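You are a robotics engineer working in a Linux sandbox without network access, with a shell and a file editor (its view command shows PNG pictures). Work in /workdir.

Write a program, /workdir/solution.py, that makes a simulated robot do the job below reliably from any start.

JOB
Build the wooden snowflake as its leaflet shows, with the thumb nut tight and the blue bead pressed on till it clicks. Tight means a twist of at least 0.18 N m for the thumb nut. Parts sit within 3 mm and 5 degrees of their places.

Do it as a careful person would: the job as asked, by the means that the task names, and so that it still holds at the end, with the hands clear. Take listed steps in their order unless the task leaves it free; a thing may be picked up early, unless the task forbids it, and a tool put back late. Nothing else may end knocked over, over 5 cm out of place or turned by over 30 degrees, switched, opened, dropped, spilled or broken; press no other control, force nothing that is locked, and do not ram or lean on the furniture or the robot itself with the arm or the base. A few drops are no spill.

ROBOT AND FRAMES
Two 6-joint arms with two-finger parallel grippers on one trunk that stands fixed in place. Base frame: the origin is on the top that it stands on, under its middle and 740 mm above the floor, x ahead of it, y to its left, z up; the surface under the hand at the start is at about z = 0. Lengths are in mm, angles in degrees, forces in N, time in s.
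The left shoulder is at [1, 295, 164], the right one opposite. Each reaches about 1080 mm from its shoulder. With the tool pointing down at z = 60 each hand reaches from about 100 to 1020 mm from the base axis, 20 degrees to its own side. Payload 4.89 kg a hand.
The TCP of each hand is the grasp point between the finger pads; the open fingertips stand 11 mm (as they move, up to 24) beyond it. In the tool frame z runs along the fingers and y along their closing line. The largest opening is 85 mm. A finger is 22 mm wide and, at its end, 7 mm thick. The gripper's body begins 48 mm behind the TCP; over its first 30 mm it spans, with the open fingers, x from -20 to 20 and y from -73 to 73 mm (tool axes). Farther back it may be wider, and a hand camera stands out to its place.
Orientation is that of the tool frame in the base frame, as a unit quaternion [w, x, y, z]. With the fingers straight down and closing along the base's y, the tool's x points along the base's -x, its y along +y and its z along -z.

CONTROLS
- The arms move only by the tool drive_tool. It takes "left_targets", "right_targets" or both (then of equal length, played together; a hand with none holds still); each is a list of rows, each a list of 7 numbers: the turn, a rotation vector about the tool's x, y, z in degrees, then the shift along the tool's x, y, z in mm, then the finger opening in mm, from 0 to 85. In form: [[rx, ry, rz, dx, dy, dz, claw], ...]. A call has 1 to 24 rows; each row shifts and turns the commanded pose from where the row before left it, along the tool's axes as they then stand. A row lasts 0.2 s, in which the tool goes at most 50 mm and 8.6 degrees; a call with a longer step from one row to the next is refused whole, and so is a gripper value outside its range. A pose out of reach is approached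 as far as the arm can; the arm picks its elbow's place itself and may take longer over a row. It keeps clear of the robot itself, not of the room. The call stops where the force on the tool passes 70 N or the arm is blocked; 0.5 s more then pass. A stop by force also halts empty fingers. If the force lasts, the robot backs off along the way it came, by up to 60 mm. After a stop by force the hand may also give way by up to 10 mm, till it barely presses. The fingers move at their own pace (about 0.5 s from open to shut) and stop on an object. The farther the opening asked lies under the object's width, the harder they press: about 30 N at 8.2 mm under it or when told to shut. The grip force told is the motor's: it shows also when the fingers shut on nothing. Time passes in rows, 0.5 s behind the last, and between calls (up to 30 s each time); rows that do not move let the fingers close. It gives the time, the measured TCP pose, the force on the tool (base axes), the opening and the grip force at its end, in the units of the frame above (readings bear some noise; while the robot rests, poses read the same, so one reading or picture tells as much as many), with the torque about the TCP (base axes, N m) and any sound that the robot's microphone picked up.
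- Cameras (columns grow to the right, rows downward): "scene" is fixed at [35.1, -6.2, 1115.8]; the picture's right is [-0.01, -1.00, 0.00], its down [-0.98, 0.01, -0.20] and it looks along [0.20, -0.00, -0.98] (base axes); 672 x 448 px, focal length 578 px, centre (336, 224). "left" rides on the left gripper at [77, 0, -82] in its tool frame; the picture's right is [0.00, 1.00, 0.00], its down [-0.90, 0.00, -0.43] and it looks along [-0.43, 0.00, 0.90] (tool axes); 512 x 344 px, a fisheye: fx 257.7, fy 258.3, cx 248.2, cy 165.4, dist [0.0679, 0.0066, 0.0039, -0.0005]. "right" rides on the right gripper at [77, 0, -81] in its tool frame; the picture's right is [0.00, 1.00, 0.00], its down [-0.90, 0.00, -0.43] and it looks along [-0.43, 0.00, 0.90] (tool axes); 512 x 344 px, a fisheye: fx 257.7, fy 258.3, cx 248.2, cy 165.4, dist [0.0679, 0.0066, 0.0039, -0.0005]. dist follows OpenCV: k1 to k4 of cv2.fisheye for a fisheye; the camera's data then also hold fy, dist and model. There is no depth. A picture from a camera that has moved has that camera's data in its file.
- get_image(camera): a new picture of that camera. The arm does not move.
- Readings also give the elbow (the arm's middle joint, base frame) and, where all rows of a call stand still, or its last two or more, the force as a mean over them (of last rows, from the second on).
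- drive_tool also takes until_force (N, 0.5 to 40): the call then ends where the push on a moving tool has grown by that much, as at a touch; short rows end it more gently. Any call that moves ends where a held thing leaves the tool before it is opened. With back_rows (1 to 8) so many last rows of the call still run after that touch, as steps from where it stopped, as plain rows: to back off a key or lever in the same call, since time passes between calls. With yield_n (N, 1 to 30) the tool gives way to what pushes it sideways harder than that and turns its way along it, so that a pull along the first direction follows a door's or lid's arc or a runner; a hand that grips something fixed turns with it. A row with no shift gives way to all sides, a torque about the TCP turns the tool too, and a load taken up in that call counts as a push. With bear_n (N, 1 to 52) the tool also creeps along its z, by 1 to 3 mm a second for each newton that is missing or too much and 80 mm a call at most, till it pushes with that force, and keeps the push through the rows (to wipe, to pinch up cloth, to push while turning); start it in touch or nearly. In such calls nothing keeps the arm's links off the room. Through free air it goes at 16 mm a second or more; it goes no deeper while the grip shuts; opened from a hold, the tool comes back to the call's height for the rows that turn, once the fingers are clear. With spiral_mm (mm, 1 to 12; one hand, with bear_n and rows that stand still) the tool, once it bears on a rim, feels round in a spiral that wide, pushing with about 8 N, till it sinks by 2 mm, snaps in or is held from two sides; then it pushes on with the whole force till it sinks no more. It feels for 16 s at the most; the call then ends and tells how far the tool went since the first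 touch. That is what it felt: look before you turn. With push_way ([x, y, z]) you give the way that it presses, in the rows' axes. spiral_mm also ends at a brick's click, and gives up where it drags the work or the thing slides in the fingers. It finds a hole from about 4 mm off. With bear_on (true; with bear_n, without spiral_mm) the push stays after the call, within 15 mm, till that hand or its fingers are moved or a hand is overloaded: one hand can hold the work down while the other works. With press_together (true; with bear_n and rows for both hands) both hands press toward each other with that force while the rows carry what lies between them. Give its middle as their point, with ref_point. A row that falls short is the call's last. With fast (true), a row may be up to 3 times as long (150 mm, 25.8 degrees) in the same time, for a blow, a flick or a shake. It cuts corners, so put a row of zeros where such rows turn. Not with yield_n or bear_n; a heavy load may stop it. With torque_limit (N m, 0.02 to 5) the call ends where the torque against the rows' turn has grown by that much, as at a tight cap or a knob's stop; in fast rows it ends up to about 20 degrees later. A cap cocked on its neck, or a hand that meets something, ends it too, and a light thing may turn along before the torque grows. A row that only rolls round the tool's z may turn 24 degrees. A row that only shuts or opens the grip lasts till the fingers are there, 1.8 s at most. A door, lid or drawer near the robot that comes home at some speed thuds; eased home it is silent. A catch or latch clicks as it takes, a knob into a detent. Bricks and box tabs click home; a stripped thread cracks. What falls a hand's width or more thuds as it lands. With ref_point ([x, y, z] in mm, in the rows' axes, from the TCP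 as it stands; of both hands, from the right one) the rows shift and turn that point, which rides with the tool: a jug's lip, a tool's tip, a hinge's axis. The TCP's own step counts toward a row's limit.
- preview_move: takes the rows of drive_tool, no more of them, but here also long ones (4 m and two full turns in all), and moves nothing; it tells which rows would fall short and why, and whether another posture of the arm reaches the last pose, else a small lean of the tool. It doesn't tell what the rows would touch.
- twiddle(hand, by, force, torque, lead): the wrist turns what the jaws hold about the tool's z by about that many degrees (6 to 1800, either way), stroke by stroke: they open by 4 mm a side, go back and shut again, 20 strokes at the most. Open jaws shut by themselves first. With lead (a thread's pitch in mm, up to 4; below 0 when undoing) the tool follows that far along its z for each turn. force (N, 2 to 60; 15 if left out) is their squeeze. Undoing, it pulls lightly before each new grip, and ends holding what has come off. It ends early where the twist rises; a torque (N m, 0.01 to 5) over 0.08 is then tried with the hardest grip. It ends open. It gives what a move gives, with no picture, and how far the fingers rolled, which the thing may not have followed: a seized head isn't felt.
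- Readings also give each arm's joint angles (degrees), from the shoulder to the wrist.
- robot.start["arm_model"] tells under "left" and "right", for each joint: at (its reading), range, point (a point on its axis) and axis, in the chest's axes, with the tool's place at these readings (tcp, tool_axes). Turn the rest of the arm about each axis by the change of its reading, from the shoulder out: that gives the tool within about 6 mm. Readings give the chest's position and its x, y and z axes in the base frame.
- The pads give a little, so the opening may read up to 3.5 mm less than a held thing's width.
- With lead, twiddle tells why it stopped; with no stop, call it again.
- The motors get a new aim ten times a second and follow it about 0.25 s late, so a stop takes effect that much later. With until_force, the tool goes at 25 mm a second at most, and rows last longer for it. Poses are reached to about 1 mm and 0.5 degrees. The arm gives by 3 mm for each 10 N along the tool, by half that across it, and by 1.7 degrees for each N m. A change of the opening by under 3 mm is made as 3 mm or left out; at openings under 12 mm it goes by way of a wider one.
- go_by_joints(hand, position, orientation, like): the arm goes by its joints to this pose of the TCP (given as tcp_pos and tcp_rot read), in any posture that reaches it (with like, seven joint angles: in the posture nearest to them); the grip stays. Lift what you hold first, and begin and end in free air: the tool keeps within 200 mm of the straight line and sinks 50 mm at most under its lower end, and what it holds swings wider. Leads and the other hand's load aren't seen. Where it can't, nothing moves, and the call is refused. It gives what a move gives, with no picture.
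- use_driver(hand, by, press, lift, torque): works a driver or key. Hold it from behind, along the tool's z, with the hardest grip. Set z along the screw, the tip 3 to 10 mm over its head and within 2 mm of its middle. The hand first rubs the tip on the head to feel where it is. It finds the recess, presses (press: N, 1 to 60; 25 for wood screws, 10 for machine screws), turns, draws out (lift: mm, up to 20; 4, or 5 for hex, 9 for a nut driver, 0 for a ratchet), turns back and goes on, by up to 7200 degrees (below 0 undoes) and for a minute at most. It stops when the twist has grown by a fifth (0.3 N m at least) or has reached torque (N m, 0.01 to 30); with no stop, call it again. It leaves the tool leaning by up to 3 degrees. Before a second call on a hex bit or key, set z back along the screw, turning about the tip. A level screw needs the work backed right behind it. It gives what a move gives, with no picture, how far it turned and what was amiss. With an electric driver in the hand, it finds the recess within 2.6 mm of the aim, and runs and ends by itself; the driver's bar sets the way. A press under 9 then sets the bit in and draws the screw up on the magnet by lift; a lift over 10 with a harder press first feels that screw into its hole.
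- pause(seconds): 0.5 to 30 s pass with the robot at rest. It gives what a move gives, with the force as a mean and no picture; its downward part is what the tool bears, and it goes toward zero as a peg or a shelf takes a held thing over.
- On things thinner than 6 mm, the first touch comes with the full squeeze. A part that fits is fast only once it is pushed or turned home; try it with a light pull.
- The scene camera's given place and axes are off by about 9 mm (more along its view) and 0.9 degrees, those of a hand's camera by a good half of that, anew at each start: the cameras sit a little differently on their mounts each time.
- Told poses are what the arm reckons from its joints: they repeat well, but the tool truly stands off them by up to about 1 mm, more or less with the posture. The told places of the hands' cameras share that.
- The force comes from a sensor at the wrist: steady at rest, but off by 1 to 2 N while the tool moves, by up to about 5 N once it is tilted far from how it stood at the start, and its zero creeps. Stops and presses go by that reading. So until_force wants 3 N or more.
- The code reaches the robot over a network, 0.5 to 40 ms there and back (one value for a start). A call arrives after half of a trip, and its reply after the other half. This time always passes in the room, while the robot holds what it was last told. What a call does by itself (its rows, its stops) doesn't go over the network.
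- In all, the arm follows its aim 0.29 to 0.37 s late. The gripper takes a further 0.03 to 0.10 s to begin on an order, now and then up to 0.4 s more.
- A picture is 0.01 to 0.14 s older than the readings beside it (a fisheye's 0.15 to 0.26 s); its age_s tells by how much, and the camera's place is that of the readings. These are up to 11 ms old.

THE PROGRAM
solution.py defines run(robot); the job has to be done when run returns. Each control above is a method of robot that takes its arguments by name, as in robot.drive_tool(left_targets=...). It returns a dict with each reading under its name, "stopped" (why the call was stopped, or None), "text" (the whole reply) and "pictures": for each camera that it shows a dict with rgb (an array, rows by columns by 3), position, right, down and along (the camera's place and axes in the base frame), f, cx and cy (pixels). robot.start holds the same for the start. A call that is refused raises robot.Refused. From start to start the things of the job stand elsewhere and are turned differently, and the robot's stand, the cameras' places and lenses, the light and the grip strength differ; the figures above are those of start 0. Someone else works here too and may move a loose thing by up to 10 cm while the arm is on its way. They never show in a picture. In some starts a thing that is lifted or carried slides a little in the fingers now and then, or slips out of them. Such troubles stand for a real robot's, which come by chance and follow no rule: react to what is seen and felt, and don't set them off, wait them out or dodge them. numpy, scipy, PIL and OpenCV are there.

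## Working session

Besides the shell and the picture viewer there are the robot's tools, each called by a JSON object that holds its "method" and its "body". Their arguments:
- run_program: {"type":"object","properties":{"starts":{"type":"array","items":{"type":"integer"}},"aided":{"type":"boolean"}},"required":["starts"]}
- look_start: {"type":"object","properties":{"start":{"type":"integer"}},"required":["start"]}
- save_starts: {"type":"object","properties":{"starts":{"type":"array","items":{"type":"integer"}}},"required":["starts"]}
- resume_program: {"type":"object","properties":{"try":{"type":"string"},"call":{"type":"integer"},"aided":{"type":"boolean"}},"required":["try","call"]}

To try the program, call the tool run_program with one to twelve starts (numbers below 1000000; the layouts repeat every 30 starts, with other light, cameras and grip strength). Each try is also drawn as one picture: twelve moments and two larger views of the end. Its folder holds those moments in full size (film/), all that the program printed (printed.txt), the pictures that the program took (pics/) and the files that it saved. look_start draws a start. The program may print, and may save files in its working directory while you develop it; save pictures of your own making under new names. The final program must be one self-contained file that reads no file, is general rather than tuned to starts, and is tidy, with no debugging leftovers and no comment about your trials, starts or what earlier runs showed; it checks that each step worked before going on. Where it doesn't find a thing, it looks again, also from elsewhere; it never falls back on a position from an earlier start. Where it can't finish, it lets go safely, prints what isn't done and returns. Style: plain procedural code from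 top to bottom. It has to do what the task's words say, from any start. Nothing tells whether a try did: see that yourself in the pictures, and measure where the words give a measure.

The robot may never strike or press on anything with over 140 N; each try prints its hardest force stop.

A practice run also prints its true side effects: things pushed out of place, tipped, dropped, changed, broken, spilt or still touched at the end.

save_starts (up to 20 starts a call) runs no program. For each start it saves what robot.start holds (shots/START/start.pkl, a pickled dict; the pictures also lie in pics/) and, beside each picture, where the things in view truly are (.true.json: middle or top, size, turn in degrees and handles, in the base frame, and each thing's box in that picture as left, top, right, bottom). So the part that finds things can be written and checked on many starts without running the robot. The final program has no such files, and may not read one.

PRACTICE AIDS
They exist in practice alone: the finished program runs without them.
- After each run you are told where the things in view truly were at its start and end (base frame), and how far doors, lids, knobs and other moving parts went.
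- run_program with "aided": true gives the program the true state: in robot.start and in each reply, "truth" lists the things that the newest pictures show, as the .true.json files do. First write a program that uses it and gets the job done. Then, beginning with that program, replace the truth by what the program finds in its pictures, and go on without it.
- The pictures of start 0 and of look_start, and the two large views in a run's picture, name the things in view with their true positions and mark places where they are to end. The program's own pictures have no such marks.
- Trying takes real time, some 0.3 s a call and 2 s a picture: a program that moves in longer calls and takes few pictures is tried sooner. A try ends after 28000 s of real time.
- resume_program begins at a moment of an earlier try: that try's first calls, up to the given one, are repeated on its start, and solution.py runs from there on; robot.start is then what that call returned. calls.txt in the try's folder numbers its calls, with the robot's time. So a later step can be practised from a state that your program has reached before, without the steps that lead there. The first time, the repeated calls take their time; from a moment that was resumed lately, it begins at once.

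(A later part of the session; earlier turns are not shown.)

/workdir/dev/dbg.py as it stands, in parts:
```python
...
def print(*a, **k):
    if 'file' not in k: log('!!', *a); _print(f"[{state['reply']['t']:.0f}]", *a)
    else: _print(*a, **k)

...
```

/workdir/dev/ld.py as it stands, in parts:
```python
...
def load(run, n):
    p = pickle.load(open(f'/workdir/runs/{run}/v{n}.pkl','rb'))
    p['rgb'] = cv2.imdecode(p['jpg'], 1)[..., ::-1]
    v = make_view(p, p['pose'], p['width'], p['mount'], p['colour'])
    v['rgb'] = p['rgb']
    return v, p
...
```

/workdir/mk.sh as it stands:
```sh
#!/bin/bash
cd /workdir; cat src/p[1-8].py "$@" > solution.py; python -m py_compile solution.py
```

{"method": "run_program", "body": {"starts": [44,51,53,54,55,56,57,58,59,60,61,62]}}

```text
start 44: the program crashed; ended at 0 s after 0 calls; force stops 0; side effects: none; picture: runs/045_start44/film.png
truly, at the start (base frame, mm): snowflake hub middle [362.0, 24.0, 25.0], turned -91.0 degrees; long snowflake arm middle [523.0, 446.0, 6.0], turned 165.0 degrees; short snowflake arm middle [217.0, -186.0, 6.0], turned -14.0 degrees; long snowflake arm middle [180.0, 14.0, 6.0], turned -176.0 degrees; short snowflake arm middle [384.0, -249.0, 6.0], turned 0.0 degrees; long snowflake arm middle [99.0, 270.0, 6.0], turned 146.0 degrees; short snowflake arm middle [492.0, -302.0, 6.0], turned 90.0 degrees; long snowflake arm middle [297.0, 383.0, 6.0], turned 170.0 degrees; short snowflake arm middle [367.0, -326.0, 6.0], turned 171.0 degrees; long snowflake arm middle [560.0, 319.0, 6.0], turned -178.0 degrees; short snowflake arm middle [360.0, -433.0, 6.0], turned 78.0 degrees; long snowflake arm middle [479.0, 47.0, 6.0], turned -86.0 degrees; short snowflake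 arm middle [626.0, -439.0, 6.0], turned 86.0 degrees; long snowflake arm middle [358.0, 196.0, 6.0], turned 139.0 degrees; short snowflake arm middle [140.0, -70.0, 6.0], turned -10.0 degrees; long snowflake arm middle [477.0, 217.0, 6.0], turned 81.0 degrees
truly, at the end (base frame, mm): snowflake hub middle [362.0, 24.0, 25.0], turned -91.0 degrees; long snowflake arm middle [523.0, 446.0, 6.0], turned 165.0 degrees; short snowflake arm middle [217.0, -186.0, 6.0], turned -14.0 degrees; long snowflake arm middle [180.0, 14.0, 6.0], turned -176.0 degrees; short snowflake arm middle [384.0, -249.0, 6.0], turned 0.0 degrees; long snowflake arm middle [99.0, 270.0, 6.0], turned 146.0 degrees; short snowflake arm middle [492.0, -302.0, 6.0], turned 90.0 degrees; long snowflake arm middle [297.0, 383.0, 6.0], turned 170.0 degrees; short snowflake arm middle [367.0, -326.0, 6.0], turned 171.0 degrees; long snowflake arm middle [560.0, 319.0, 6.0], turned -178.0 degrees; short snowflake arm middle [360.0, -433.0, 6.0], turned 78.0 degrees; long snowflake arm middle [479.0, 47.0, 6.0], turned -86.0 degrees; short snowflake arm middle [626.0, -439.0, 6.0], turned 86.0 degrees; long snowflake arm middle [358.0, 196.0, 6.0], turned 139.0 degrees; short snowflake arm middle [140.0, -70.0, 6.0], turned -10.0 degrees; long snowflake arm middle [477.0, 217.0, 6.0], turned 81.0 degrees
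Traceback (most recent call last):
  File "solution.py", line 1996, in run
    begin(robot)
    ~~~~~^^^^^^^
  File "solution.py", line 1979, in begin
    view = make_view(picture, (position, axes), opening(hand), np.zeros(6), state["colour"][hand])
  File "solution.py", line 2049, in make_view
    things=state['things'], held=state['held'], filled=state['filled']), open(f'v{_pics[0]}.pkl', 'wb'))
           ~~~~~^^^^^^^^^^
KeyError: 'things'

start 51: the program crashed; ended at 0 s after 0 calls; force stops 0; side effects: none; picture: runs/045_start51/film.png
truly, at the start (base frame, mm): snowflake hub middle [310.0, 121.0, 25.0], turned 82.0 degrees; long snowflake arm middle [564.0, 336.0, 6.0], turned 85.0 degrees; short snowflake arm middle [391.0, -361.0, 6.0], turned 37.0 degrees; long snowflake arm middle [121.0, 146.0, 6.0], turned 136.0 degrees; short snowflake arm middle [137.0, 35.0, 6.0], turned -76.0 degrees; long snowflake arm middle [455.0, 365.0, 6.0], turned -17.0 degrees; short snowflake arm middle [320.0, -285.0, 6.0], turned 85.0 degrees; long snowflake arm middle [249.0, 449.0, 6.0], turned -3.0 degrees; short snowflake arm middle [236.0, -23.0, 6.0], turned -7.0 degrees; long snowflake arm middle [437.0, 123.0, 6.0], turned 75.0 degrees; short snowflake arm middle [437.0, -18.0, 6.0], turned 140.0 degrees; long snowflake arm middle [377.0, 262.0, 6.0], turned -159.0 degrees; short snowflake arm middle [374.0, -520.0, 6.0], turned 144.0 degrees; long snowflake arm middle [205.0, 300.0, 6.0], turned 153.0 degrees; short snowflake arm middle [243.0, -135.0, 6.0], turned -174.0 degrees; long snowflake arm middle [408.0, 438.0, 6.0], turned -178.0 degrees
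truly, at the end (base frame, mm): snowflake hub middle [310.0, 121.0, 25.0], turned 82.0 degrees; long snowflake arm middle [564.0, 336.0, 6.0], turned 85.0 degrees; short snowflake arm middle [391.0, -361.0, 6.0], turned 37.0 degrees; long snowflake arm middle [121.0, 146.0, 6.0], turned 136.0 degrees; short snowflake arm middle [137.0, 35.0, 6.0], turned -76.0 degrees; long snowflake arm middle [455.0, 365.0, 6.0], turned -17.0 degrees; short snowflake arm middle [320.0, -285.0, 6.0], turned 85.0 degrees; long snowflake arm middle [249.0, 449.0, 6.0], turned -3.0 degrees; short snowflake arm middle [236.0, -23.0, 6.0], turned -7.0 degrees; long snowflake arm middle [437.0, 123.0, 6.0], turned 75.0 degrees; short snowflake arm middle [437.0, -18.0, 6.0], turned 140.0 degrees; long snowflake arm middle [377.0, 262.0, 6.0], turned -159.0 degrees; short snowflake arm middle [374.0, -520.0, 6.0], turned 144.0 degrees; long snowflake arm middle [205.0, 300.0, 6.0], turned 153.0 degrees; short snowflake arm middle [243.0, -135.0, 6.0], turned -174.0 degrees; long snowflake arm middle [408.0, 438.0, 6.0], turned -178.0 degrees
Traceback (most recent call last):
  File "solution.py", line 1996, in run
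    begin(robot)
    ~~~~~^^^^^^^
  File "solution.py", line 1979, in begin
    view = make_view(picture, (position, axes), opening(hand), np.zeros(6), state["colour"][hand])
  File "solution.py", line 2049, in make_view
    things=state['things'], held=state['held'], filled=state['filled']), open(f'v{_pics[0]}.pkl', 'wb'))
           ~~~~~^^^^^^^^^^
KeyError: 'things'

start 53: the program crashed; ended at 0 s after 0 calls; force stops 0; side effects: none; picture: runs/045_start53/film.png
truly, at the start (base frame, mm): snowflake hub middle [346.0, -66.0, 25.0], turned 35.0 degrees; long snowflake arm middle [275.0, 235.0, 6.0], turned 36.0 degrees; short snowflake arm middle [472.0, -408.0, 6.0], turned -36.0 degrees; long snowflake arm middle [196.0, 96.0, 6.0], turned -100.0 degrees; short snowflake arm middle [183.0, -410.0, 6.0], turned -140.0 degrees; long snowflake arm middle [284.0, 354.0, 6.0], turned -1.0 degrees; short snowflake arm middle [164.0, -7.0, 6.0], turned 5.0 degrees; long snowflake arm middle [276.0, 425.0, 6.0], turned -18.0 degrees; short snowflake arm middle [108.0, -214.0, 6.0], turned -36.0 degrees; long snowflake arm middle [367.0, 100.0, 6.0], turned -61.0 degrees; short snowflake arm middle [489.0, 36.0, 6.0], turned -124.0 degrees; long snowflake arm middle [437.0, 234.0, 6.0], turned -57.0 degrees; short snowflake arm middle [482.0, -68.0, 6.0], turned -57.0 degrees; long snowflake arm middle [419.0, 358.0, 6.0], turned -5.0 degrees; short snowflake arm middle [207.0, -164.0, 6.0], turned -44.0 degrees; long snowflake arm middle [627.0, 407.0, 6.0], turned -170.0 degrees
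truly, at the end (base frame, mm): snowflake hub middle [346.0, -66.0, 25.0], turned 35.0 degrees; long snowflake arm middle [275.0, 235.0, 6.0], turned 36.0 degrees; short snowflake arm middle [472.0, -408.0, 6.0], turned -36.0 degrees; long snowflake arm middle [196.0, 96.0, 6.0], turned -100.0 degrees; short snowflake arm middle [183.0, -410.0, 6.0], turned -140.0 degrees; long snowflake arm middle [284.0, 354.0, 6.0], turned -1.0 degrees; short snowflake arm middle [164.0, -7.0, 6.0], turned 5.0 degrees; long snowflake arm middle [276.0, 425.0, 6.0], turned -18.0 degrees; short snowflake arm middle [108.0, -214.0, 6.0], turned -36.0 degrees; long snowflake arm middle [367.0, 100.0, 6.0], turned -61.0 degrees; short snowflake arm middle [489.0, 36.0, 6.0], turned -124.0 degrees; long snowflake arm middle [437.0, 234.0, 6.0], turned -57.0 degrees; short snowflake arm middle [482.0, -68.0, 6.0], turned -57.0 degrees; long snowflake arm middle [419.0, 358.0, 6.0], turned -5.0 degrees; short snowflake arm middle [207.0, -164.0, 6.0], turned -44.0 degrees; long snowflake arm middle [627.0, 407.0, 6.0], turned -170.0 degrees
Traceback (most recent call last):
  File "solution.py", line 1996, in run
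    begin(robot)
    ~~~~~^^^^^^^
  File "solution.py", line 1979, in begin
    view = make_view(picture, (position, axes), opening(hand), np.zeros(6), state["colour"][hand])
  File "solution.py", line 2049, in make_view
    things=state['things'], held=state['held'], filled=state['filled']), open(f'v{_pics[0]}.pkl', 'wb'))
           ~~~~~^^^^^^^^^^
KeyError: 'things'

start 54: the program crashed; ended at 0 s after 0 calls; force stops 0; side effects: none; picture: runs/045_start54/film.png
truly, at the start (base frame, mm): snowflake hub middle [323.0, -279.0, 25.0], turned 52.0 degrees; long snowflake arm middle [285.0, 13.0, 6.0], turned -48.0 degrees; short snowflake arm middle [421.0, -663.0, 6.0], turned 128.0 degrees; long snowflake arm middle [186.0, -88.0, 6.0], turned -171.0 degrees; short snowflake arm middle [182.0, -348.0, 6.0], turned 20.0 degrees; long snowflake arm middle [219.0, 168.0, 6.0], turned -25.0 degrees; short snowflake arm middle [475.0, -273.0, 6.0], turned -169.0 degrees; long snowflake arm middle [153.0, 266.0, 6.0], turned 164.0 degrees; short snowflake arm middle [331.0, -416.0, 6.0], turned 174.0 degrees; long snowflake arm middle [467.0, -178.0, 6.0], turned 69.0 degrees; short snowflake arm middle [304.0, -121.0, 6.0], turned 37.0 degrees; long snowflake arm middle [414.0, 12.0, 6.0], turned -25.0 degrees; short snowflake arm middle [419.0, -522.0, 6.0], turned 121.0 degrees; long snowflake arm middle [385.0, 140.0, 6.0], turned 28.0 degrees; short snowflake arm middle [201.0, -522.0, 6.0], turned 1.0 degrees; long snowflake arm middle [592.0, 118.0, 6.0], turned 62.0 degrees
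truly, at the end (base frame, mm): snowflake hub middle [323.0, -279.0, 25.0], turned 52.0 degrees; long snowflake arm middle [285.0, 13.0, 6.0], turned -48.0 degrees; short snowflake arm middle [421.0, -663.0, 6.0], turned 128.0 degrees; long snowflake arm middle [186.0, -88.0, 6.0], turned -171.0 degrees; short snowflake arm middle [182.0, -348.0, 6.0], turned 20.0 degrees; long snowflake arm middle [219.0, 168.0, 6.0], turned -25.0 degrees; short snowflake arm middle [475.0, -273.0, 6.0], turned -169.0 degrees; long snowflake arm middle [153.0, 266.0, 6.0], turned 164.0 degrees; short snowflake arm middle [331.0, -416.0, 6.0], turned 174.0 degrees; long snowflake arm middle [467.0, -178.0, 6.0], turned 69.0 degrees; short snowflake arm middle [304.0, -121.0, 6.0], turned 37.0 degrees; long snowflake arm middle [414.0, 12.0, 6.0], turned -25.0 degrees; short snowflake arm middle [419.0, -522.0, 6.0], turned 121.0 degrees; long snowflake arm middle [385.0, 140.0, 6.0], turned 28.0 degrees; short snowflake arm middle [201.0, -522.0, 6.0], turned 1.0 degrees; long snowflake arm middle [592.0, 118.0, 6.0], turned 62.0 degrees
Traceback (most recent call last):
  File "solution.py", line 1996, in run
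    begin(robot)
    ~~~~~^^^^^^^
  File "solution.py", line 1979, in begin
    view = make_view(picture, (position, axes), opening(hand), np.zeros(6), state["colour"][hand])
  File "solution.py", line 2049, in make_view
    things=state['things'], held=state['held'], filled=state['filled']), open(f'v{_pics[0]}.pkl', 'wb'))
           ~~~~~^^^^^^^^^^
KeyError: 'things'

start 55: the program crashed; ended at 0 s after 0 calls; force stops 0; side effects: none; picture: runs/045_start55/film.png
truly, at the start (base frame, mm): snowflake hub middle [398.0, 28.0, 25.0], turned 95.0 degrees; long snowflake arm middle [380.0, 255.0, 6.0], turned 28.0 degrees; short snowflake arm middle [119.0, -143.0, 6.0], turned -159.0 degrees; long snowflake arm middle [249.0, 71.0, 6.0], turned 11.0 degrees; short snowflake arm middle [275.0, -435.0, 6.0], turned -165.0 degrees; long snowflake arm middle [329.0, 168.0, 6.0], turned -178.0 degrees; short snowflake arm middle [456.0, -115.0, 6.0], turned -115.0 degrees; long snowflake arm middle [208.0, 256.0, 6.0], turned -27.0 degrees; short snowflake arm middle [270.0, -275.0, 6.0], turned 5.0 degrees; long snowflake arm middle [198.0, 400.0, 6.0], turned 153.0 degrees; short snowflake arm middle [127.0, 33.0, 6.0], turned 133.0 degrees; long snowflake arm middle [544.0, 358.0, 6.0], turned 103.0 degrees; short snowflake arm middle [626.0, -300.0, 6.0], turned 60.0 degrees; long snowflake arm middle [371.0, 370.0, 6.0], turned -4.0 degrees; short snowflake arm middle [657.0, -426.0, 6.0], turned 166.0 degrees; long snowflake arm middle [435.0, 439.0, 6.0], turned 0.0 degrees
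truly, at the end (base frame, mm): snowflake hub middle [398.0, 28.0, 25.0], turned 95.0 degrees; long snowflake arm middle [380.0, 255.0, 6.0], turned 28.0 degrees; short snowflake arm middle [119.0, -143.0, 6.0], turned -159.0 degrees; long snowflake arm middle [249.0, 71.0, 6.0], turned 11.0 degrees; short snowflake arm middle [275.0, -435.0, 6.0], turned -165.0 degrees; long snowflake arm middle [329.0, 168.0, 6.0], turned -178.0 degrees; short snowflake arm middle [456.0, -115.0, 6.0], turned -115.0 degrees; long snowflake arm middle [208.0, 256.0, 6.0], turned -27.0 degrees; short snowflake arm middle [270.0, -275.0, 6.0], turned 5.0 degrees; long snowflake arm middle [198.0, 400.0, 6.0], turned 153.0 degrees; short snowflake arm middle [127.0, 33.0, 6.0], turned 133.0 degrees; long snowflake arm middle [544.0, 358.0, 6.0], turned 103.0 degrees; short snowflake arm middle [626.0, -300.0, 6.0], turned 60.0 degrees; long snowflake arm middle [371.0, 370.0, 6.0], turned -4.0 degrees; short snowflake arm middle [657.0, -426.0, 6.0], turned 166.0 degrees; long snowflake arm middle [435.0, 439.0, 6.0], turned 0.0 degrees
Traceback (most recent call last):
  File "solution.py", line 1996, in run
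    begin(robot)
    ~~~~~^^^^^^^
  File "solution.py", line 1979, in begin
    view = make_view(picture, (position, axes), opening(hand), np.zeros(6), state["colour"][hand])
  File "solution.py", line 2049, in make_view
    things=state['things'], held=state['held'], filled=state['filled']), open(f'v{_pics[0]}.pkl', 'wb'))
           ~~~~~^^^^^^^^^^
KeyError: 'things'

start 56: the program crashed; ended at 0 s after 0 calls; force stops 0; side effects: none; picture: runs/045_start56/film.png
truly, at the start (base frame, mm): snowflake hub middle [284.0, 95.0, 25.0], turned -154.0 degrees; long snowflake arm middle [465.0, 155.0, 6.0], turned 179.0 degrees; short snowflake arm middle [236.0, -161.0, 6.0], turned -43.0 degrees; long snowflake arm middle [153.0, 147.0, 6.0], turned -105.0 degrees; short snowflake arm middle [102.0, -222.0, 6.0], turned -67.0 degrees; long snowflake arm middle [244.0, 257.0, 6.0], turned 12.0 degrees; short snowflake arm middle [524.0, -342.0, 6.0], turned 77.0 degrees; long snowflake arm middle [208.0, 435.0, 6.0], turned 7.0 degrees; short snowflake arm middle [273.0, -271.0, 6.0], turned 68.0 degrees; long snowflake arm middle [539.0, 335.0, 6.0], turned 100.0 degrees; short snowflake arm middle [446.0, 59.0, 6.0], turned -23.0 degrees; long snowflake arm middle [429.0, 237.0, 6.0], turned 13.0 degrees; short snowflake arm middle [559.0, -245.0, 6.0], turned -47.0 degrees; long snowflake arm middle [345.0, 356.0, 6.0], turned -174.0 degrees; short snowflake arm middle [432.0, -128.0, 6.0], turned 86.0 degrees; long snowflake arm middle [448.0, 457.0, 6.0], turned -160.0 degrees
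truly, at the end (base frame, mm): snowflake hub middle [284.0, 95.0, 25.0], turned -154.0 degrees; long snowflake arm middle [465.0, 155.0, 6.0], turned 179.0 degrees; short snowflake arm middle [236.0, -161.0, 6.0], turned -43.0 degrees; long snowflake arm middle [153.0, 147.0, 6.0], turned -105.0 degrees; short snowflake arm middle [102.0, -222.0, 6.0], turned -67.0 degrees; long snowflake arm middle [244.0, 257.0, 6.0], turned 12.0 degrees; short snowflake arm middle [524.0, -342.0, 6.0], turned 77.0 degrees; long snowflake arm middle [208.0, 435.0, 6.0], turned 7.0 degrees; short snowflake arm middle [273.0, -271.0, 6.0], turned 68.0 degrees; long snowflake arm middle [539.0, 335.0, 6.0], turned 100.0 degrees; short snowflake arm middle [446.0, 59.0, 6.0], turned -23.0 degrees; long snowflake arm middle [429.0, 237.0, 6.0], turned 13.0 degrees; short snowflake arm middle [559.0, -245.0, 6.0], turned -47.0 degrees; long snowflake arm middle [345.0, 356.0, 6.0], turned -174.0 degrees; short snowflake arm middle [432.0, -128.0, 6.0], turned 86.0 degrees; long snowflake arm middle [448.0, 457.0, 6.0], turned -160.0 degrees
Traceback (most recent call last):
  File "solution.py", line 1996, in run
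    begin(robot)
    ~~~~~^^^^^^^
  File "solution.py", line 1979, in begin
    view = make_view(picture, (position, axes), opening(hand), np.zeros(6), state["colour"][hand])
  File "solution.py", line 2049, in make_view
    things=state['things'], held=state['held'], filled=state['filled']), open(f'v{_pics[0]}.pkl', 'wb'))
           ~~~~~^^^^^^^^^^
KeyError: 'things'

start 57: the program crashed; ended at 0 s after 0 calls; force stops 0; side effects: none; picture: runs/045_start57/film.png
truly, at the start (base frame, mm): snowflake hub middle [237.0, -77.0, 25.0], turned 63.0 degrees; long snowflake arm middle [168.0, 114.0, 6.0], turned 83.0 degrees; short snowflake arm middle [396.0, -216.0, 6.0], turned 20.0 degrees; long snowflake arm middle [349.0, 127.0, 6.0], turned -45.0 degrees; short snowflake arm middle [502.0, -176.0, 6.0], turned 83.0 degrees; long snowflake arm middle [137.0, 256.0, 6.0], turned -163.0 degrees; short snowflake arm middle [351.0, -419.0, 6.0], turned -142.0 degrees; long snowflake arm middle [281.0, 322.0, 6.0], turned 6.0 degrees; short snowflake arm middle [231.0, -228.0, 6.0], turned 153.0 degrees; long snowflake arm middle [428.0, 230.0, 6.0], turned -9.0 degrees; short snowflake arm middle [387.0, 12.0, 6.0], turned -134.0 degrees; long snowflake arm middle [427.0, 339.0, 6.0], turned -23.0 degrees; short snowflake arm middle [277.0, -292.0, 6.0], turned -177.0 degrees; long snowflake arm middle [262.0, 465.0, 6.0], turned -169.0 degrees; short snowflake arm middle [180.0, -385.0, 6.0], turned 60.0 degrees; long snowflake arm middle [488.0, 428.0, 6.0], turned 11.0 degrees
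truly, at the end (base frame, mm): snowflake hub middle [237.0, -77.0, 25.0], turned 63.0 degrees; long snowflake arm middle [168.0, 114.0, 6.0], turned 83.0 degrees; short snowflake arm middle [396.0, -216.0, 6.0], turned 20.0 degrees; long snowflake arm middle [349.0, 127.0, 6.0], turned -45.0 degrees; short snowflake arm middle [502.0, -176.0, 6.0], turned 83.0 degrees; long snowflake arm middle [137.0, 256.0, 6.0], turned -163.0 degrees; short snowflake arm middle [351.0, -419.0, 6.0], turned -142.0 degrees; long snowflake arm middle [281.0, 322.0, 6.0], turned 6.0 degrees; short snowflake arm middle [231.0, -228.0, 6.0], turned 153.0 degrees; long snowflake arm middle [428.0, 230.0, 6.0], turned -9.0 degrees; short snowflake arm middle [387.0, 12.0, 6.0], turned -134.0 degrees; long snowflake arm middle [427.0, 339.0, 6.0], turned -23.0 degrees; short snowflake arm middle [277.0, -292.0, 6.0], turned -177.0 degrees; long snowflake arm middle [262.0, 465.0, 6.0], turned -169.0 degrees; short snowflake arm middle [180.0, -385.0, 6.0], turned 60.0 degrees; long snowflake arm middle [488.0, 428.0, 6.0], turned 11.0 degrees
Traceback (most recent call last):
  File "solution.py", line 1996, in run
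    begin(robot)
    ~~~~~^^^^^^^
  File "solution.py", line 1979, in begin
    view = make_view(picture, (position, axes), opening(hand), np.zeros(6), state["colour"][hand])
  File "solution.py", line 2049, in make_view
    things=state['things'], held=state['held'], filled=state['filled']), open(f'v{_pics[0]}.pkl', 'wb'))
           ~~~~~^^^^^^^^^^
KeyError: 'things'

start 58: the program crashed; ended at 0 s after 0 calls; force stops 0; side effects: none; picture: runs/045_start58/film.png
truly, at the start (base frame, mm): snowflake hub middle [373.0, -33.0, 25.0], turned 21.0 degrees; long snowflake arm middle [211.0, 183.0, 6.0], turned 2.0 degrees; short snowflake arm middle [188.0, -131.0, 6.0], turned 11.0 degrees; long snowflake arm middle [108.0, 253.0, 6.0], turned -12.0 degrees; short snowflake arm middle [189.0, -360.0, 6.0], turned -57.0 degrees; long snowflake arm middle [237.0, 354.0, 6.0], turned 17.0 degrees; short snowflake arm middle [94.0, -171.0, 6.0], turned -142.0 degrees; long snowflake arm middle [255.0, 446.0, 6.0], turned -4.0 degrees; short snowflake arm middle [156.0, -243.0, 6.0], turned -175.0 degrees; long snowflake arm middle [192.0, 80.0, 6.0], turned -23.0 degrees; short snowflake arm middle [143.0, -82.0, 6.0], turned 172.0 degrees; long snowflake arm middle [342.0, 242.0, 6.0], turned -3.0 degrees; short snowflake arm middle [436.0, -472.0, 6.0], turned 35.0 degrees; long snowflake arm middle [381.0, 357.0, 6.0], turned 4.0 degrees; short snowflake arm middle [268.0, -263.0, 6.0], turned 22.0 degrees; long snowflake arm middle [389.0, 122.0, 6.0], turned 53.0 degrees
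truly, at the end (base frame, mm): snowflake hub middle [373.0, -33.0, 25.0], turned 21.0 degrees; long snowflake arm middle [211.0, 183.0, 6.0], turned 2.0 degrees; short snowflake arm middle [188.0, -131.0, 6.0], turned 11.0 degrees; long snowflake arm middle [108.0, 253.0, 6.0], turned -12.0 degrees; short snowflake arm middle [189.0, -360.0, 6.0], turned -57.0 degrees; long snowflake arm middle [237.0, 354.0, 6.0], turned 17.0 degrees; short snowflake arm middle [94.0, -171.0, 6.0], turned -142.0 degrees; long snowflake arm middle [255.0, 446.0, 6.0], turned -4.0 degrees; short snowflake arm middle [156.0, -243.0, 6.0], turned -175.0 degrees; long snowflake arm middle [192.0, 80.0, 6.0], turned -23.0 degrees; short snowflake arm middle [143.0, -82.0, 6.0], turned 172.0 degrees; long snowflake arm middle [342.0, 242.0, 6.0], turned -3.0 degrees; short snowflake arm middle [436.0, -472.0, 6.0], turned 35.0 degrees; long snowflake arm middle [381.0, 357.0, 6.0], turned 4.0 degrees; short snowflake arm middle [268.0, -263.0, 6.0], turned 22.0 degrees; long snowflake arm middle [389.0, 122.0, 6.0], turned 53.0 degrees
Traceback (most recent call last):
  File "solution.py", line 1996, in run
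    begin(robot)
    ~~~~~^^^^^^^
  File "solution.py", line 1979, in begin
    view = make_view(picture, (position, axes), opening(hand), np.zeros(6), state["colour"][hand])
  File "solution.py", line 2049, in make_view
    things=state['things'], held=state['held'], filled=state['filled']), open(f'v{_pics[0]}.pkl', 'wb'))
           ~~~~~^^^^^^^^^^
KeyError: 'things'

start 59: the program crashed; ended at 0 s after 0 calls; force stops 0; side effects: none; picture: runs/045_start59/film.png
truly, at the start (base frame, mm): snowflake hub middle [412.0, 36.0, 25.0], turned 74.0 degrees; long snowflake arm middle [320.0, 228.0, 6.0], turned -2.0 degrees; short snowflake arm middle [266.0, -26.0, 6.0], turned 37.0 degrees; long snowflake arm middle [251.0, 293.0, 6.0], turned 11.0 degrees; short snowflake arm middle [237.0, -254.0, 6.0], turned -55.0 degrees; long snowflake arm middle [232.0, 361.0, 6.0], turned 0.0 degrees; short snowflake arm middle [438.0, -429.0, 6.0], turned 101.0 degrees; long snowflake arm middle [228.0, 435.0, 6.0], turned 4.0 degrees; short snowflake arm middle [356.0, -235.0, 6.0], turned -11.0 degrees; long snowflake arm middle [188.0, 113.0, 6.0], turned -159.0 degrees; short snowflake arm middle [572.0, -409.0, 6.0], turned -56.0 degrees; long snowflake arm middle [418.0, 301.0, 6.0], turned 3.0 degrees; short snowflake arm middle [248.0, -124.0, 6.0], turned 85.0 degrees; long snowflake arm middle [631.0, 347.0, 6.0], turned -172.0 degrees; short snowflake arm middle [341.0, -454.0, 6.0], turned -78.0 degrees; long snowflake arm middle [433.0, 172.0, 6.0], turned -1.0 degrees
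truly, at the end (base frame, mm): snowflake hub middle [412.0, 36.0, 25.0], turned 74.0 degrees; long snowflake arm middle [320.0, 228.0, 6.0], turned -2.0 degrees; short snowflake arm middle [266.0, -26.0, 6.0], turned 37.0 degrees; long snowflake arm middle [251.0, 293.0, 6.0], turned 11.0 degrees; short snowflake arm middle [237.0, -254.0, 6.0], turned -55.0 degrees; long snowflake arm middle [232.0, 361.0, 6.0], turned 0.0 degrees; short snowflake arm middle [438.0, -429.0, 6.0], turned 101.0 degrees; long snowflake arm middle [228.0, 435.0, 6.0], turned 4.0 degrees; short snowflake arm middle [356.0, -235.0, 6.0], turned -11.0 degrees; long snowflake arm middle [188.0, 113.0, 6.0], turned -159.0 degrees; short snowflake arm middle [572.0, -409.0, 6.0], turned -56.0 degrees; long snowflake arm middle [418.0, 301.0, 6.0], turned 3.0 degrees; short snowflake arm middle [248.0, -124.0, 6.0], turned 85.0 degrees; long snowflake arm middle [631.0, 347.0, 6.0], turned -172.0 degrees; short snowflake arm middle [341.0, -454.0, 6.0], turned -78.0 degrees; long snowflake arm middle [433.0, 172.0, 6.0], turned -1.0 degrees
Traceback (most recent call last):
  File "solution.py", line 1996, in run
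    begin(robot)
    ~~~~~^^^^^^^
  File "solution.py", line 1979, in begin
    view = make_view(picture, (position, axes), opening(hand), np.zeros(6), state["colour"][hand])
  File "solution.py", line 2049, in make_view
    things=state['things'], held=state['held'], filled=state['filled']), open(f'v{_pics[0]}.pkl', 'wb'))
           ~~~~~^^^^^^^^^^
KeyError: 'things'

start 60: the program crashed; ended at 0 s after 0 calls; force stops 0; side effects: none; picture: runs/045_start60/film.png
truly, at the start (base frame, mm): snowflake hub middle [204.0, 95.0, 25.0], turned 72.0 degrees; long snowflake arm middle [285.0, 280.0, 6.0], turned 3.0 degrees; short snowflake arm middle [126.0, -282.0, 6.0], turned 117.0 degrees; long snowflake arm middle [378.0, 181.0, 6.0], turned 25.0 degrees; short snowflake arm middle [439.0, -131.0, 6.0], turned -92.0 degrees; long snowflake arm middle [306.0, 422.0, 6.0], turned -63.0 degrees; short snowflake arm middle [241.0, -280.0, 6.0], turned -22.0 degrees; long snowflake arm middle [157.0, 316.0, 6.0], turned 109.0 degrees; short snowflake arm middle [339.0, -398.0, 6.0], turned 145.0 degrees; long snowflake arm middle [429.0, 273.0, 6.0], turned -7.0 degrees; short snowflake arm middle [348.0, -84.0, 6.0], turned 153.0 degrees; long snowflake arm middle [432.0, 337.0, 6.0], turned 5.0 degrees; short snowflake arm middle [394.0, 92.0, 6.0], turned 179.0 degrees; long snowflake arm middle [521.0, 399.0, 6.0], turned 1.0 degrees; short snowflake arm middle [312.0, -183.0, 6.0], turned 80.0 degrees; long snowflake arm middle [514.0, 476.0, 6.0], turned 16.0 degrees
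truly, at the end (base frame, mm): snowflake hub middle [204.0, 95.0, 25.0], turned 72.0 degrees; long snowflake arm middle [285.0, 280.0, 6.0], turned 3.0 degrees; short snowflake arm middle [126.0, -282.0, 6.0], turned 117.0 degrees; long snowflake arm middle [378.0, 181.0, 6.0], turned 25.0 degrees; short snowflake arm middle [439.0, -131.0, 6.0], turned -92.0 degrees; long snowflake arm middle [306.0, 422.0, 6.0], turned -63.0 degrees; short snowflake arm middle [241.0, -280.0, 6.0], turned -22.0 degrees; long snowflake arm middle [157.0, 316.0, 6.0], turned 109.0 degrees; short snowflake arm middle [339.0, -398.0, 6.0], turned 145.0 degrees; long snowflake arm middle [429.0, 273.0, 6.0], turned -7.0 degrees; short snowflake arm middle [348.0, -84.0, 6.0], turned 153.0 degrees; long snowflake arm middle [432.0, 337.0, 6.0], turned 5.0 degrees; short snowflake arm middle [394.0, 92.0, 6.0], turned 179.0 degrees; long snowflake arm middle [521.0, 399.0, 6.0], turned 1.0 degrees; short snowflake arm middle [312.0, -183.0, 6.0], turned 80.0 degrees; long snowflake arm middle [514.0, 476.0, 6.0], turned 16.0 degrees
Traceback (most recent call last):
  File "solution.py", line 1996, in run
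    begin(robot)
    ~~~~~^^^^^^^
  File "solution.py", line 1979, in begin
    view = make_view(picture, (position, axes), opening(hand), np.zeros(6), state["colour"][hand])
  File "solution.py", line 2049, in make_view
    things=state['things'], held=state['held'], filled=state['filled']), open(f'v{_pics[0]}.pkl', 'wb'))
           ~~~~~^^^^^^^^^^
KeyError: 'things'

start 61: the program crashed; ended at 0 s after 0 calls; force stops 0; side effects: none; picture: runs/045_start61/film.png
truly, at the start (base frame, mm): snowflake hub middle [290.0, -103.0, 25.0], turned 92.0 degrees; long snowflake arm middle [132.0, 15.0, 6.0], turned -40.0 degrees; short snowflake arm middle [281.0, -514.0, 6.0], turned 14.0 degrees; long snowflake arm middle [282.0, 35.0, 6.0], turned 20.0 degrees; short snowflake arm middle [186.0, -297.0, 6.0], turned 141.0 degrees; long snowflake arm middle [306.0, 205.0, 6.0], turned -11.0 degrees; short snowflake arm middle [283.0, -286.0, 6.0], turned 12.0 degrees; long snowflake arm middle [155.0, 207.0, 6.0], turned 109.0 degrees; short snowflake arm middle [347.0, -368.0, 6.0], turned 169.0 degrees; long snowflake arm middle [472.0, -266.0, 6.0], turned -64.0 degrees; short snowflake arm middle [445.0, -624.0, 6.0], turned -153.0 degrees; long snowflake arm middle [428.0, 66.0, 6.0], turned 4.0 degrees; short snowflake arm middle [168.0, -618.0, 6.0], turned 56.0 degrees; long snowflake arm middle [448.0, -45.0, 6.0], turned 60.0 degrees; short snowflake arm middle [262.0, -202.0, 6.0], turned 3.0 degrees; long snowflake arm middle [521.0, 182.0, 6.0], turned 126.0 degrees
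truly, at the end (base frame, mm): snowflake hub middle [290.0, -103.0, 25.0], turned 92.0 degrees; long snowflake arm middle [132.0, 15.0, 6.0], turned -40.0 degrees; short snowflake arm middle [281.0, -514.0, 6.0], turned 14.0 degrees; long snowflake arm middle [282.0, 35.0, 6.0], turned 20.0 degrees; short snowflake arm middle [186.0, -297.0, 6.0], turned 141.0 degrees; long snowflake arm middle [306.0, 205.0, 6.0], turned -11.0 degrees; short snowflake arm middle [283.0, -286.0, 6.0], turned 12.0 degrees; long snowflake arm middle [155.0, 207.0, 6.0], turned 109.0 degrees; short snowflake arm middle [347.0, -368.0, 6.0], turned 169.0 degrees; long snowflake arm middle [472.0, -266.0, 6.0], turned -64.0 degrees; short snowflake arm middle [445.0, -624.0, 6.0], turned -153.0 degrees; long snowflake arm middle [428.0, 66.0, 6.0], turned 4.0 degrees; short snowflake arm middle [168.0, -618.0, 6.0], turned 56.0 degrees; long snowflake arm middle [448.0, -45.0, 6.0], turned 60.0 degrees; short snowflake arm middle [262.0, -202.0, 6.0], turned 3.0 degrees; long snowflake arm middle [521.0, 182.0, 6.0], turned 126.0 degrees
Traceback (most recent call last):
  File "solution.py", line 1996, in run
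    begin(robot)
    ~~~~~^^^^^^^
  File "solution.py", line 1979, in begin
    view = make_view(picture, (position, axes), opening(hand), np.zeros(6), state["colour"][hand])
  File "solution.py", line 2049, in make_view
    things=state['things'], held=state['held'], filled=state['filled']), open(f'v{_pics[0]}.pkl', 'wb'))
           ~~~~~^^^^^^^^^^
KeyError: 'things'

start 62: the program crashed; ended at 0 s after 0 calls; force stops 0; side effects: none; picture: runs/045_start62/film.png
truly, at the start (base frame, mm): snowflake hub middle [405.0, 18.0, 25.0], turned -79.0 degrees; long snowflake arm middle [204.0, 225.0, 6.0], turned 167.0 degrees; short snowflake arm middle [204.0, -125.0, 6.0], turned -17.0 degrees; long snowflake arm middle [204.0, 457.0, 6.0], turned -170.0 degrees; short snowflake arm middle [320.0, -476.0, 6.0], turned -47.0 degrees; long snowflake arm middle [200.0, 316.0, 6.0], turned 22.0 degrees; short snowflake arm middle [266.0, 52.0, 6.0], turned 136.0 degrees; long snowflake arm middle [444.0, 163.0, 6.0], turned 21.0 degrees; short snowflake arm middle [225.0, -361.0, 6.0], turned -62.0 degrees; long snowflake arm middle [164.0, 131.0, 6.0], turned -168.0 degrees; short snowflake arm middle [482.0, -384.0, 6.0], turned 158.0 degrees; long snowflake arm middle [491.0, 288.0, 6.0], turned -168.0 degrees; short snowflake arm middle [164.0, -209.0, 6.0], turned -156.0 degrees; long snowflake arm middle [501.0, 363.0, 6.0], turned 12.0 degrees; short snowflake arm middle [574.0, -332.0, 6.0], turned 171.0 degrees; long snowflake arm middle [525.0, 453.0, 6.0], turned 169.0 degrees
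truly, at the end (base frame, mm): snowflake hub middle [405.0, 18.0, 25.0], turned -79.0 degrees; long snowflake arm middle [204.0, 225.0, 6.0], turned 167.0 degrees; short snowflake arm middle [204.0, -125.0, 6.0], turned -17.0 degrees; long snowflake arm middle [204.0, 457.0, 6.0], turned -170.0 degrees; short snowflake arm middle [320.0, -476.0, 6.0], turned -47.0 degrees; long snowflake arm middle [200.0, 316.0, 6.0], turned 22.0 degrees; short snowflake arm middle [266.0, 52.0, 6.0], turned 136.0 degrees; long snowflake arm middle [444.0, 163.0, 6.0], turned 21.0 degrees; short snowflake arm middle [225.0, -361.0, 6.0], turned -62.0 degrees; long snowflake arm middle [164.0, 131.0, 6.0], turned -168.0 degrees; short snowflake arm middle [482.0, -384.0, 6.0], turned 158.0 degrees; long snowflake arm middle [491.0, 288.0, 6.0], turned -168.0 degrees; short snowflake arm middle [164.0, -209.0, 6.0], turned -156.0 degrees; long snowflake arm middle [501.0, 363.0, 6.0], turned 12.0 degrees; short snowflake arm middle [574.0, -332.0, 6.0], turned 171.0 degrees; long snowflake arm middle [525.0, 453.0, 6.0], turned 169.0 degrees
Traceback (most recent call last):
  File "solution.py", line 1996, in run
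    begin(robot)
    ~~~~~^^^^^^^
  File "solution.py", line 1979, in begin
    view = make_view(picture, (position, axes), opening(hand), np.zeros(6), state["colour"][hand])
  File "solution.py", line 2049, in make_view
    things=state['things'], held=state['held'], filled=state['filled']), open(f'v{_pics[0]}.pkl', 'wb'))
           ~~~~~^^^^^^^^^^
KeyError: 'things'
```

```bash
cd /workdir && sed -i "s/things=state\['things'\], held/things=state.get('things', []), held/" dev/dbg.py && ./mk.sh dev/dbg.py && cat > dev/smoke.py <<'EOF'
import pickle, runpy, os, glob, ast, builtins, tempfile
s=open('/workdir/solution.py').read()
t=ast.parse(s)
defined={n.id for n in ast.walk(t) if isinstance(n,ast.Name) and isinstance(n.ctx,ast.Store)}|{n.name for n in ast.walk(t) if isinstance(n,(ast.FunctionDef,ast.ClassDef,ast.ExceptHandler))}|{a.arg for n in ast.walk(t) if isinstance(n,ast.arguments) for a in n.args+n.kwonlyargs+[x for x in (n.vararg,n.kwarg) if x]}|{(a.asname or a.name) for n in ast.walk(t) if isinstance(n,(ast.Import,ast.ImportFrom)) for a in n.names}|set(dir(builtins))
used={n.id for n in ast.walk(t) if isinstance(n,ast.Name) and isinstance(n.ctx,ast.Load)}
print('undefined',used-defined)
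top={n.name for n in t.body if isinstance(n,(ast.FunctionDef,ast.ClassDef))}|{x.id for n in t.body if isinstance(n,ast.Assign) for tt in n.targets for x in ast.walk(tt) if isinstance(x,ast.Name)}
print('unused',top-used)
os.chdir(tempfile.mkdtemp())
class Done(Exception): pass
class R:
    class Refused(Exception): pass
    start=pickle.load(open(sorted(glob.glob('/workdir/shots/*/start.pkl'))[0],'rb'))
    def drive_tool(self,**k): raise Done
    pause=drive_tool
try: runpy.run_path('/workdir/solution.py')['run'](R())
except Done: print('reached first move')
EOF
python dev/smoke.py
```

```text
undefined set()
unused {'run', '_truth', 'restore', 'BOSS_TOP'}
reached first move
```

{"method": "run_program", "body": {"starts": [44,51]}}

```text
start 44: the program ran to its end; ended at 1247 s after 745 calls; force stops 0; side effects: none; picture: runs/046_start44/film.png
truly, at the start (base frame, mm): snowflake hub middle [362.0, 24.0, 25.0], turned -91.0 degrees; long snowflake arm middle [523.0, 446.0, 6.0], turned 165.0 degrees; short snowflake arm middle [217.0, -186.0, 6.0], turned -14.0 degrees; long snowflake arm middle [180.0, 14.0, 6.0], turned -176.0 degrees; short snowflake arm middle [384.0, -249.0, 6.0], turned 0.0 degrees; long snowflake arm middle [99.0, 270.0, 6.0], turned 146.0 degrees; short snowflake arm middle [492.0, -302.0, 6.0], turned 90.0 degrees; long snowflake arm middle [297.0, 383.0, 6.0], turned 170.0 degrees; short snowflake arm middle [367.0, -326.0, 6.0], turned 171.0 degrees; long snowflake arm middle [560.0, 319.0, 6.0], turned -178.0 degrees; short snowflake arm middle [360.0, -433.0, 6.0], turned 78.0 degrees; long snowflake arm middle [479.0, 47.0, 6.0], turned -86.0 degrees; short snowflake arm middle [626.0, -439.0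, 6.0], turned 86.0 degrees; long snowflake arm middle [358.0, 196.0, 6.0], turned 139.0 degrees; short snowflake arm middle [140.0, -70.0, 6.0], turned -10.0 degrees; long snowflake arm middle [477.0, 217.0, 6.0], turned 81.0 degrees
truly, at the end (base frame, mm): snowflake hub middle [364.0, 23.0, 25.0], turned -94.0 degrees; long snowflake arm middle [457.0, 17.0, 6.0], turned -3.0 degrees; short snowflake arm middle [291.0, 59.0, 6.0], turned 155.0 degrees; long snowflake arm middle [271.0, 29.0, 6.0], turned 177.0 degrees; short snowflake arm middle [437.0, -12.0, 6.0], turned -24.0 degrees; long snowflake arm middle [426.0, -47.0, 6.0], turned -48.0 degrees; short snowflake arm middle [400.0, 97.0, 6.0], turned 66.0 degrees; long snowflake arm middle [359.0, -70.0, 6.0], turned -93.0 degrees; short snowflake arm middle [328.0, -50.0, 6.0], turned -115.0 degrees; long snowflake arm middle [302.0, 94.0, 6.0], turned 132.0 degrees; short snowflake arm middle [390.0, -54.0, 6.0], turned -70.0 degrees; long snowflake arm middle [293.0, -39.0, 6.0], turned -138.0 degrees; short snowflake arm middle [286.0, -3.0, 6.0], turned -160.0 degrees; long snowflake arm middle [370.0, 117.0, 6.0], turned 87.0 degrees; short snowflake arm middle [338.0, 101.0, 6.0], turned 110.0 degrees; long snowflake arm middle [435.0, 85.0, 6.0], turned 42.0 degrees
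[212] fit_arm: the fingers missed the long part
[607] fit_arm: the short part slipped out
[666] fit_arm: the left hand was stopped: out of reach
[739] fit_arm: the part slipped out
[762] fit_arm: the part slipped out
[1243] The snowflake is built.

start 51: the program ran to its end; ended at 1115 s after 729 calls; force stops 0; side effects: none; picture: runs/046_start51/film.png
truly, at the start (base frame, mm): snowflake hub middle [310.0, 121.0, 25.0], turned 82.0 degrees; long snowflake arm middle [564.0, 336.0, 6.0], turned 85.0 degrees; short snowflake arm middle [391.0, -361.0, 6.0], turned 37.0 degrees; long snowflake arm middle [121.0, 146.0, 6.0], turned 136.0 degrees; short snowflake arm middle [137.0, 35.0, 6.0], turned -76.0 degrees; long snowflake arm middle [455.0, 365.0, 6.0], turned -17.0 degrees; short snowflake arm middle [320.0, -285.0, 6.0], turned 85.0 degrees; long snowflake arm middle [249.0, 449.0, 6.0], turned -3.0 degrees; short snowflake arm middle [236.0, -23.0, 6.0], turned -7.0 degrees; long snowflake arm middle [437.0, 123.0, 6.0], turned 75.0 degrees; short snowflake arm middle [437.0, -18.0, 6.0], turned 140.0 degrees; long snowflake arm middle [377.0, 262.0, 6.0], turned -159.0 degrees; short snowflake arm middle [374.0, -520.0, 6.0], turned 144.0 degrees; long snowflake arm middle [205.0, 300.0, 6.0], turned 153.0 degrees; short snowflake arm middle [243.0, -135.0, 6.0], turned -174.0 degrees; long snowflake arm middle [408.0, 438.0, 6.0], turned -178.0 degrees
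truly, at the end (base frame, mm): snowflake hub middle [327.0, 48.0, 25.0], turned 78.0 degrees; long snowflake arm middle [419.0, 30.0, 6.0], turned -10.0 degrees; short snowflake arm middle [408.0, 64.0, 6.0], turned 13.0 degrees; long snowflake arm middle [274.0, 127.0, 6.0], turned 125.0 degrees; short snowflake arm middle [372.0, 116.0, 6.0], turned 58.0 degrees; long snowflake arm middle [405.0, 101.0, 6.0], turned 35.0 degrees; short snowflake arm middle [258.0, 94.0, 6.0], turned 148.0 degrees; long snowflake arm middle [379.0, -30.0, 6.0], turned -55.0 degrees; short snowflake arm middle [395.0, 3.0, 6.0], turned -32.0 degrees; long snowflake arm middle [233.0, 66.0, 6.0], turned 169.0 degrees; short snowflake arm middle [282.0, -20.0, 6.0], turned -122.0 degrees; long snowflake arm middle [249.0, -5.0, 6.0], turned -145.0 degrees; short snowflake arm middle [310.0, 128.0, 6.0], turned 103.0 degrees; long snowflake arm middle [309.0, -44.0, 6.0], turned -100.0 degrees; short snowflake arm middle [246.0, 31.0, 6.0], turned -167.0 degrees; long snowflake arm middle [345.0, 140.0, 6.0], turned 80.0 degrees
[519] fit_arm: the fingers missed the short part
[710] fit_arm: the fingers missed the short part
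[1110] The snowflake is built.
```

```bash
cd /workdir && grep -B4 -A6 "!! .*missed" runs/046_start51/log.txt | cut -c1-190; echo; grep -B5 -A5 "!! .*out of reach" runs/046_start44/log.txt | cut -c1-420; grep calib runs/046_start51/log.txt
```

```text
[504]   lineup 0.9 [-0.07  0.22] -0.37
[507]   fit 55 short d [0.47 0.62] -0.07 z 0.0 [-0.  0.] vis 0.96 fit 1.0 48
[510] SEATED left 9
[513] obs 56 left [127.  75. 202.] seen ssn list bchnssssss
[519] !! fit_arm: the fingers missed the short part
[520] plan left 3 [[145.0, 6.0, 70.0], [153.0, 10.0, 90.0], [132.0, 30.0, 138.0]]
[524] obs 57 left [192.  66. 203.] seen s list bchnssssss
[534] obs 58 right [ 315. -341.  189.] seen ss list bchnssssss
[542] took right short [ 320.59 -285.78   84.99] cost 0 w 19.6 30.3 [29.98  0.   26.  ]
[542] plan right 6 [[323.0, -255.0, 57.0], [332.0, -155.0, 57.0], [166.0, -50.0, 57.0], [139.0, 87.0, 56.0], [179.0, 136.0, 56.0], [204.0, 122.0, 56.0]]
[550]   fit 59 short d [-1.11  0.11] -1.58 z 0.01 [-0.12  0.03] vis 0.96 fit 1.0 76
--
[696]   fit 74 short d [0.27 0.01] -0.13 z 0.0 [-0.  0.] vis 0.96 fit 1.0 46
[699] SEATED right 3
[699] plan right 3 [[297.0, 156.0, 69.0], [142.0, 116.0, 77.0], [60.0, 136.0, 88.0]]
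[703] obs 75 right [ 73.  87. 192.] seen s list bchns
[710] !! fit_arm: the fingers missed the short part
[711] plan right 3 [[60.0, 135.0, 70.0], [112.0, 121.0, 109.0], [112.0, 100.0, 135.0]]
[714] obs 76 right [186.  46. 205.] seen s list bchns
[718] obs 77 right [143.  41. 216.] seen s list bchns
[727] took right short [ 70.17 105.4  285.73] cost 120 w 19.6 30.6 [22.81 -0.1  29.1 ]
[727] plan right 4 [[77.0, 84.0, 59.0], [133.0, 49.0, 59.0], [158.0, -78.0, 59.0], [152.0, -113.0, 59.0]]
[735] put [155.   -90.   262.84]

[656]   lineup 0.0 [-0.03  0.14] -0.16
[659]   fit 73 short d [-0.03 -0.1 ] 0.05 z 0.0 [-0. -0.] vis 1.0 fit 1.0 46
[662] SEATED left 3
[662] plan left 3 [[408.0, 126.0, 69.0], [396.0, -131.0, 88.0], [366.0, -412.0, 102.0]]
[666]   drive left [ 371.  -368.1   99.1] [-0.5  0.8  0.7] ['left hand out of reach, approached as far as the arm can: row 13 (row 13: the arm would meet the other arm; short by 4.0 mm and 0.0 degrees)']
[666] !! fit_arm: the left hand was stopped: out of reach
[668] obs 74 left [ 352. -477.  161.] seen s list bchnsss
[674] took left short [ 360.9  -432.9    78.22] cost 0 w 19.7 32.3 [29.96  0.06 26.5 ]
[680]   fit 75 short d [-0.39 -0.23] 0.94 z -0.0 [-0.3   0.05] vis 0.97 fit 1.0 76
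[680]   fit 75 short d [-0.39 -0.23] 0.94 z 0.0 [-0.3   0.05] vis 0.97 fit 1.0 76
[680]   fit 75 flake d [-0.38 -0.08] 0.17 z -0.0 [0. 0.] vis 0.4 fit 0.58 628
[35] calib left [-0.62 -1.46 17.6  -0.79  0.04  0.32] [309.93 120.96  36.84]
[63] calib right [ 2.08  3.01 -5.32  0.25 -0.17  0.05] [310.41 120.94  36.81]
```

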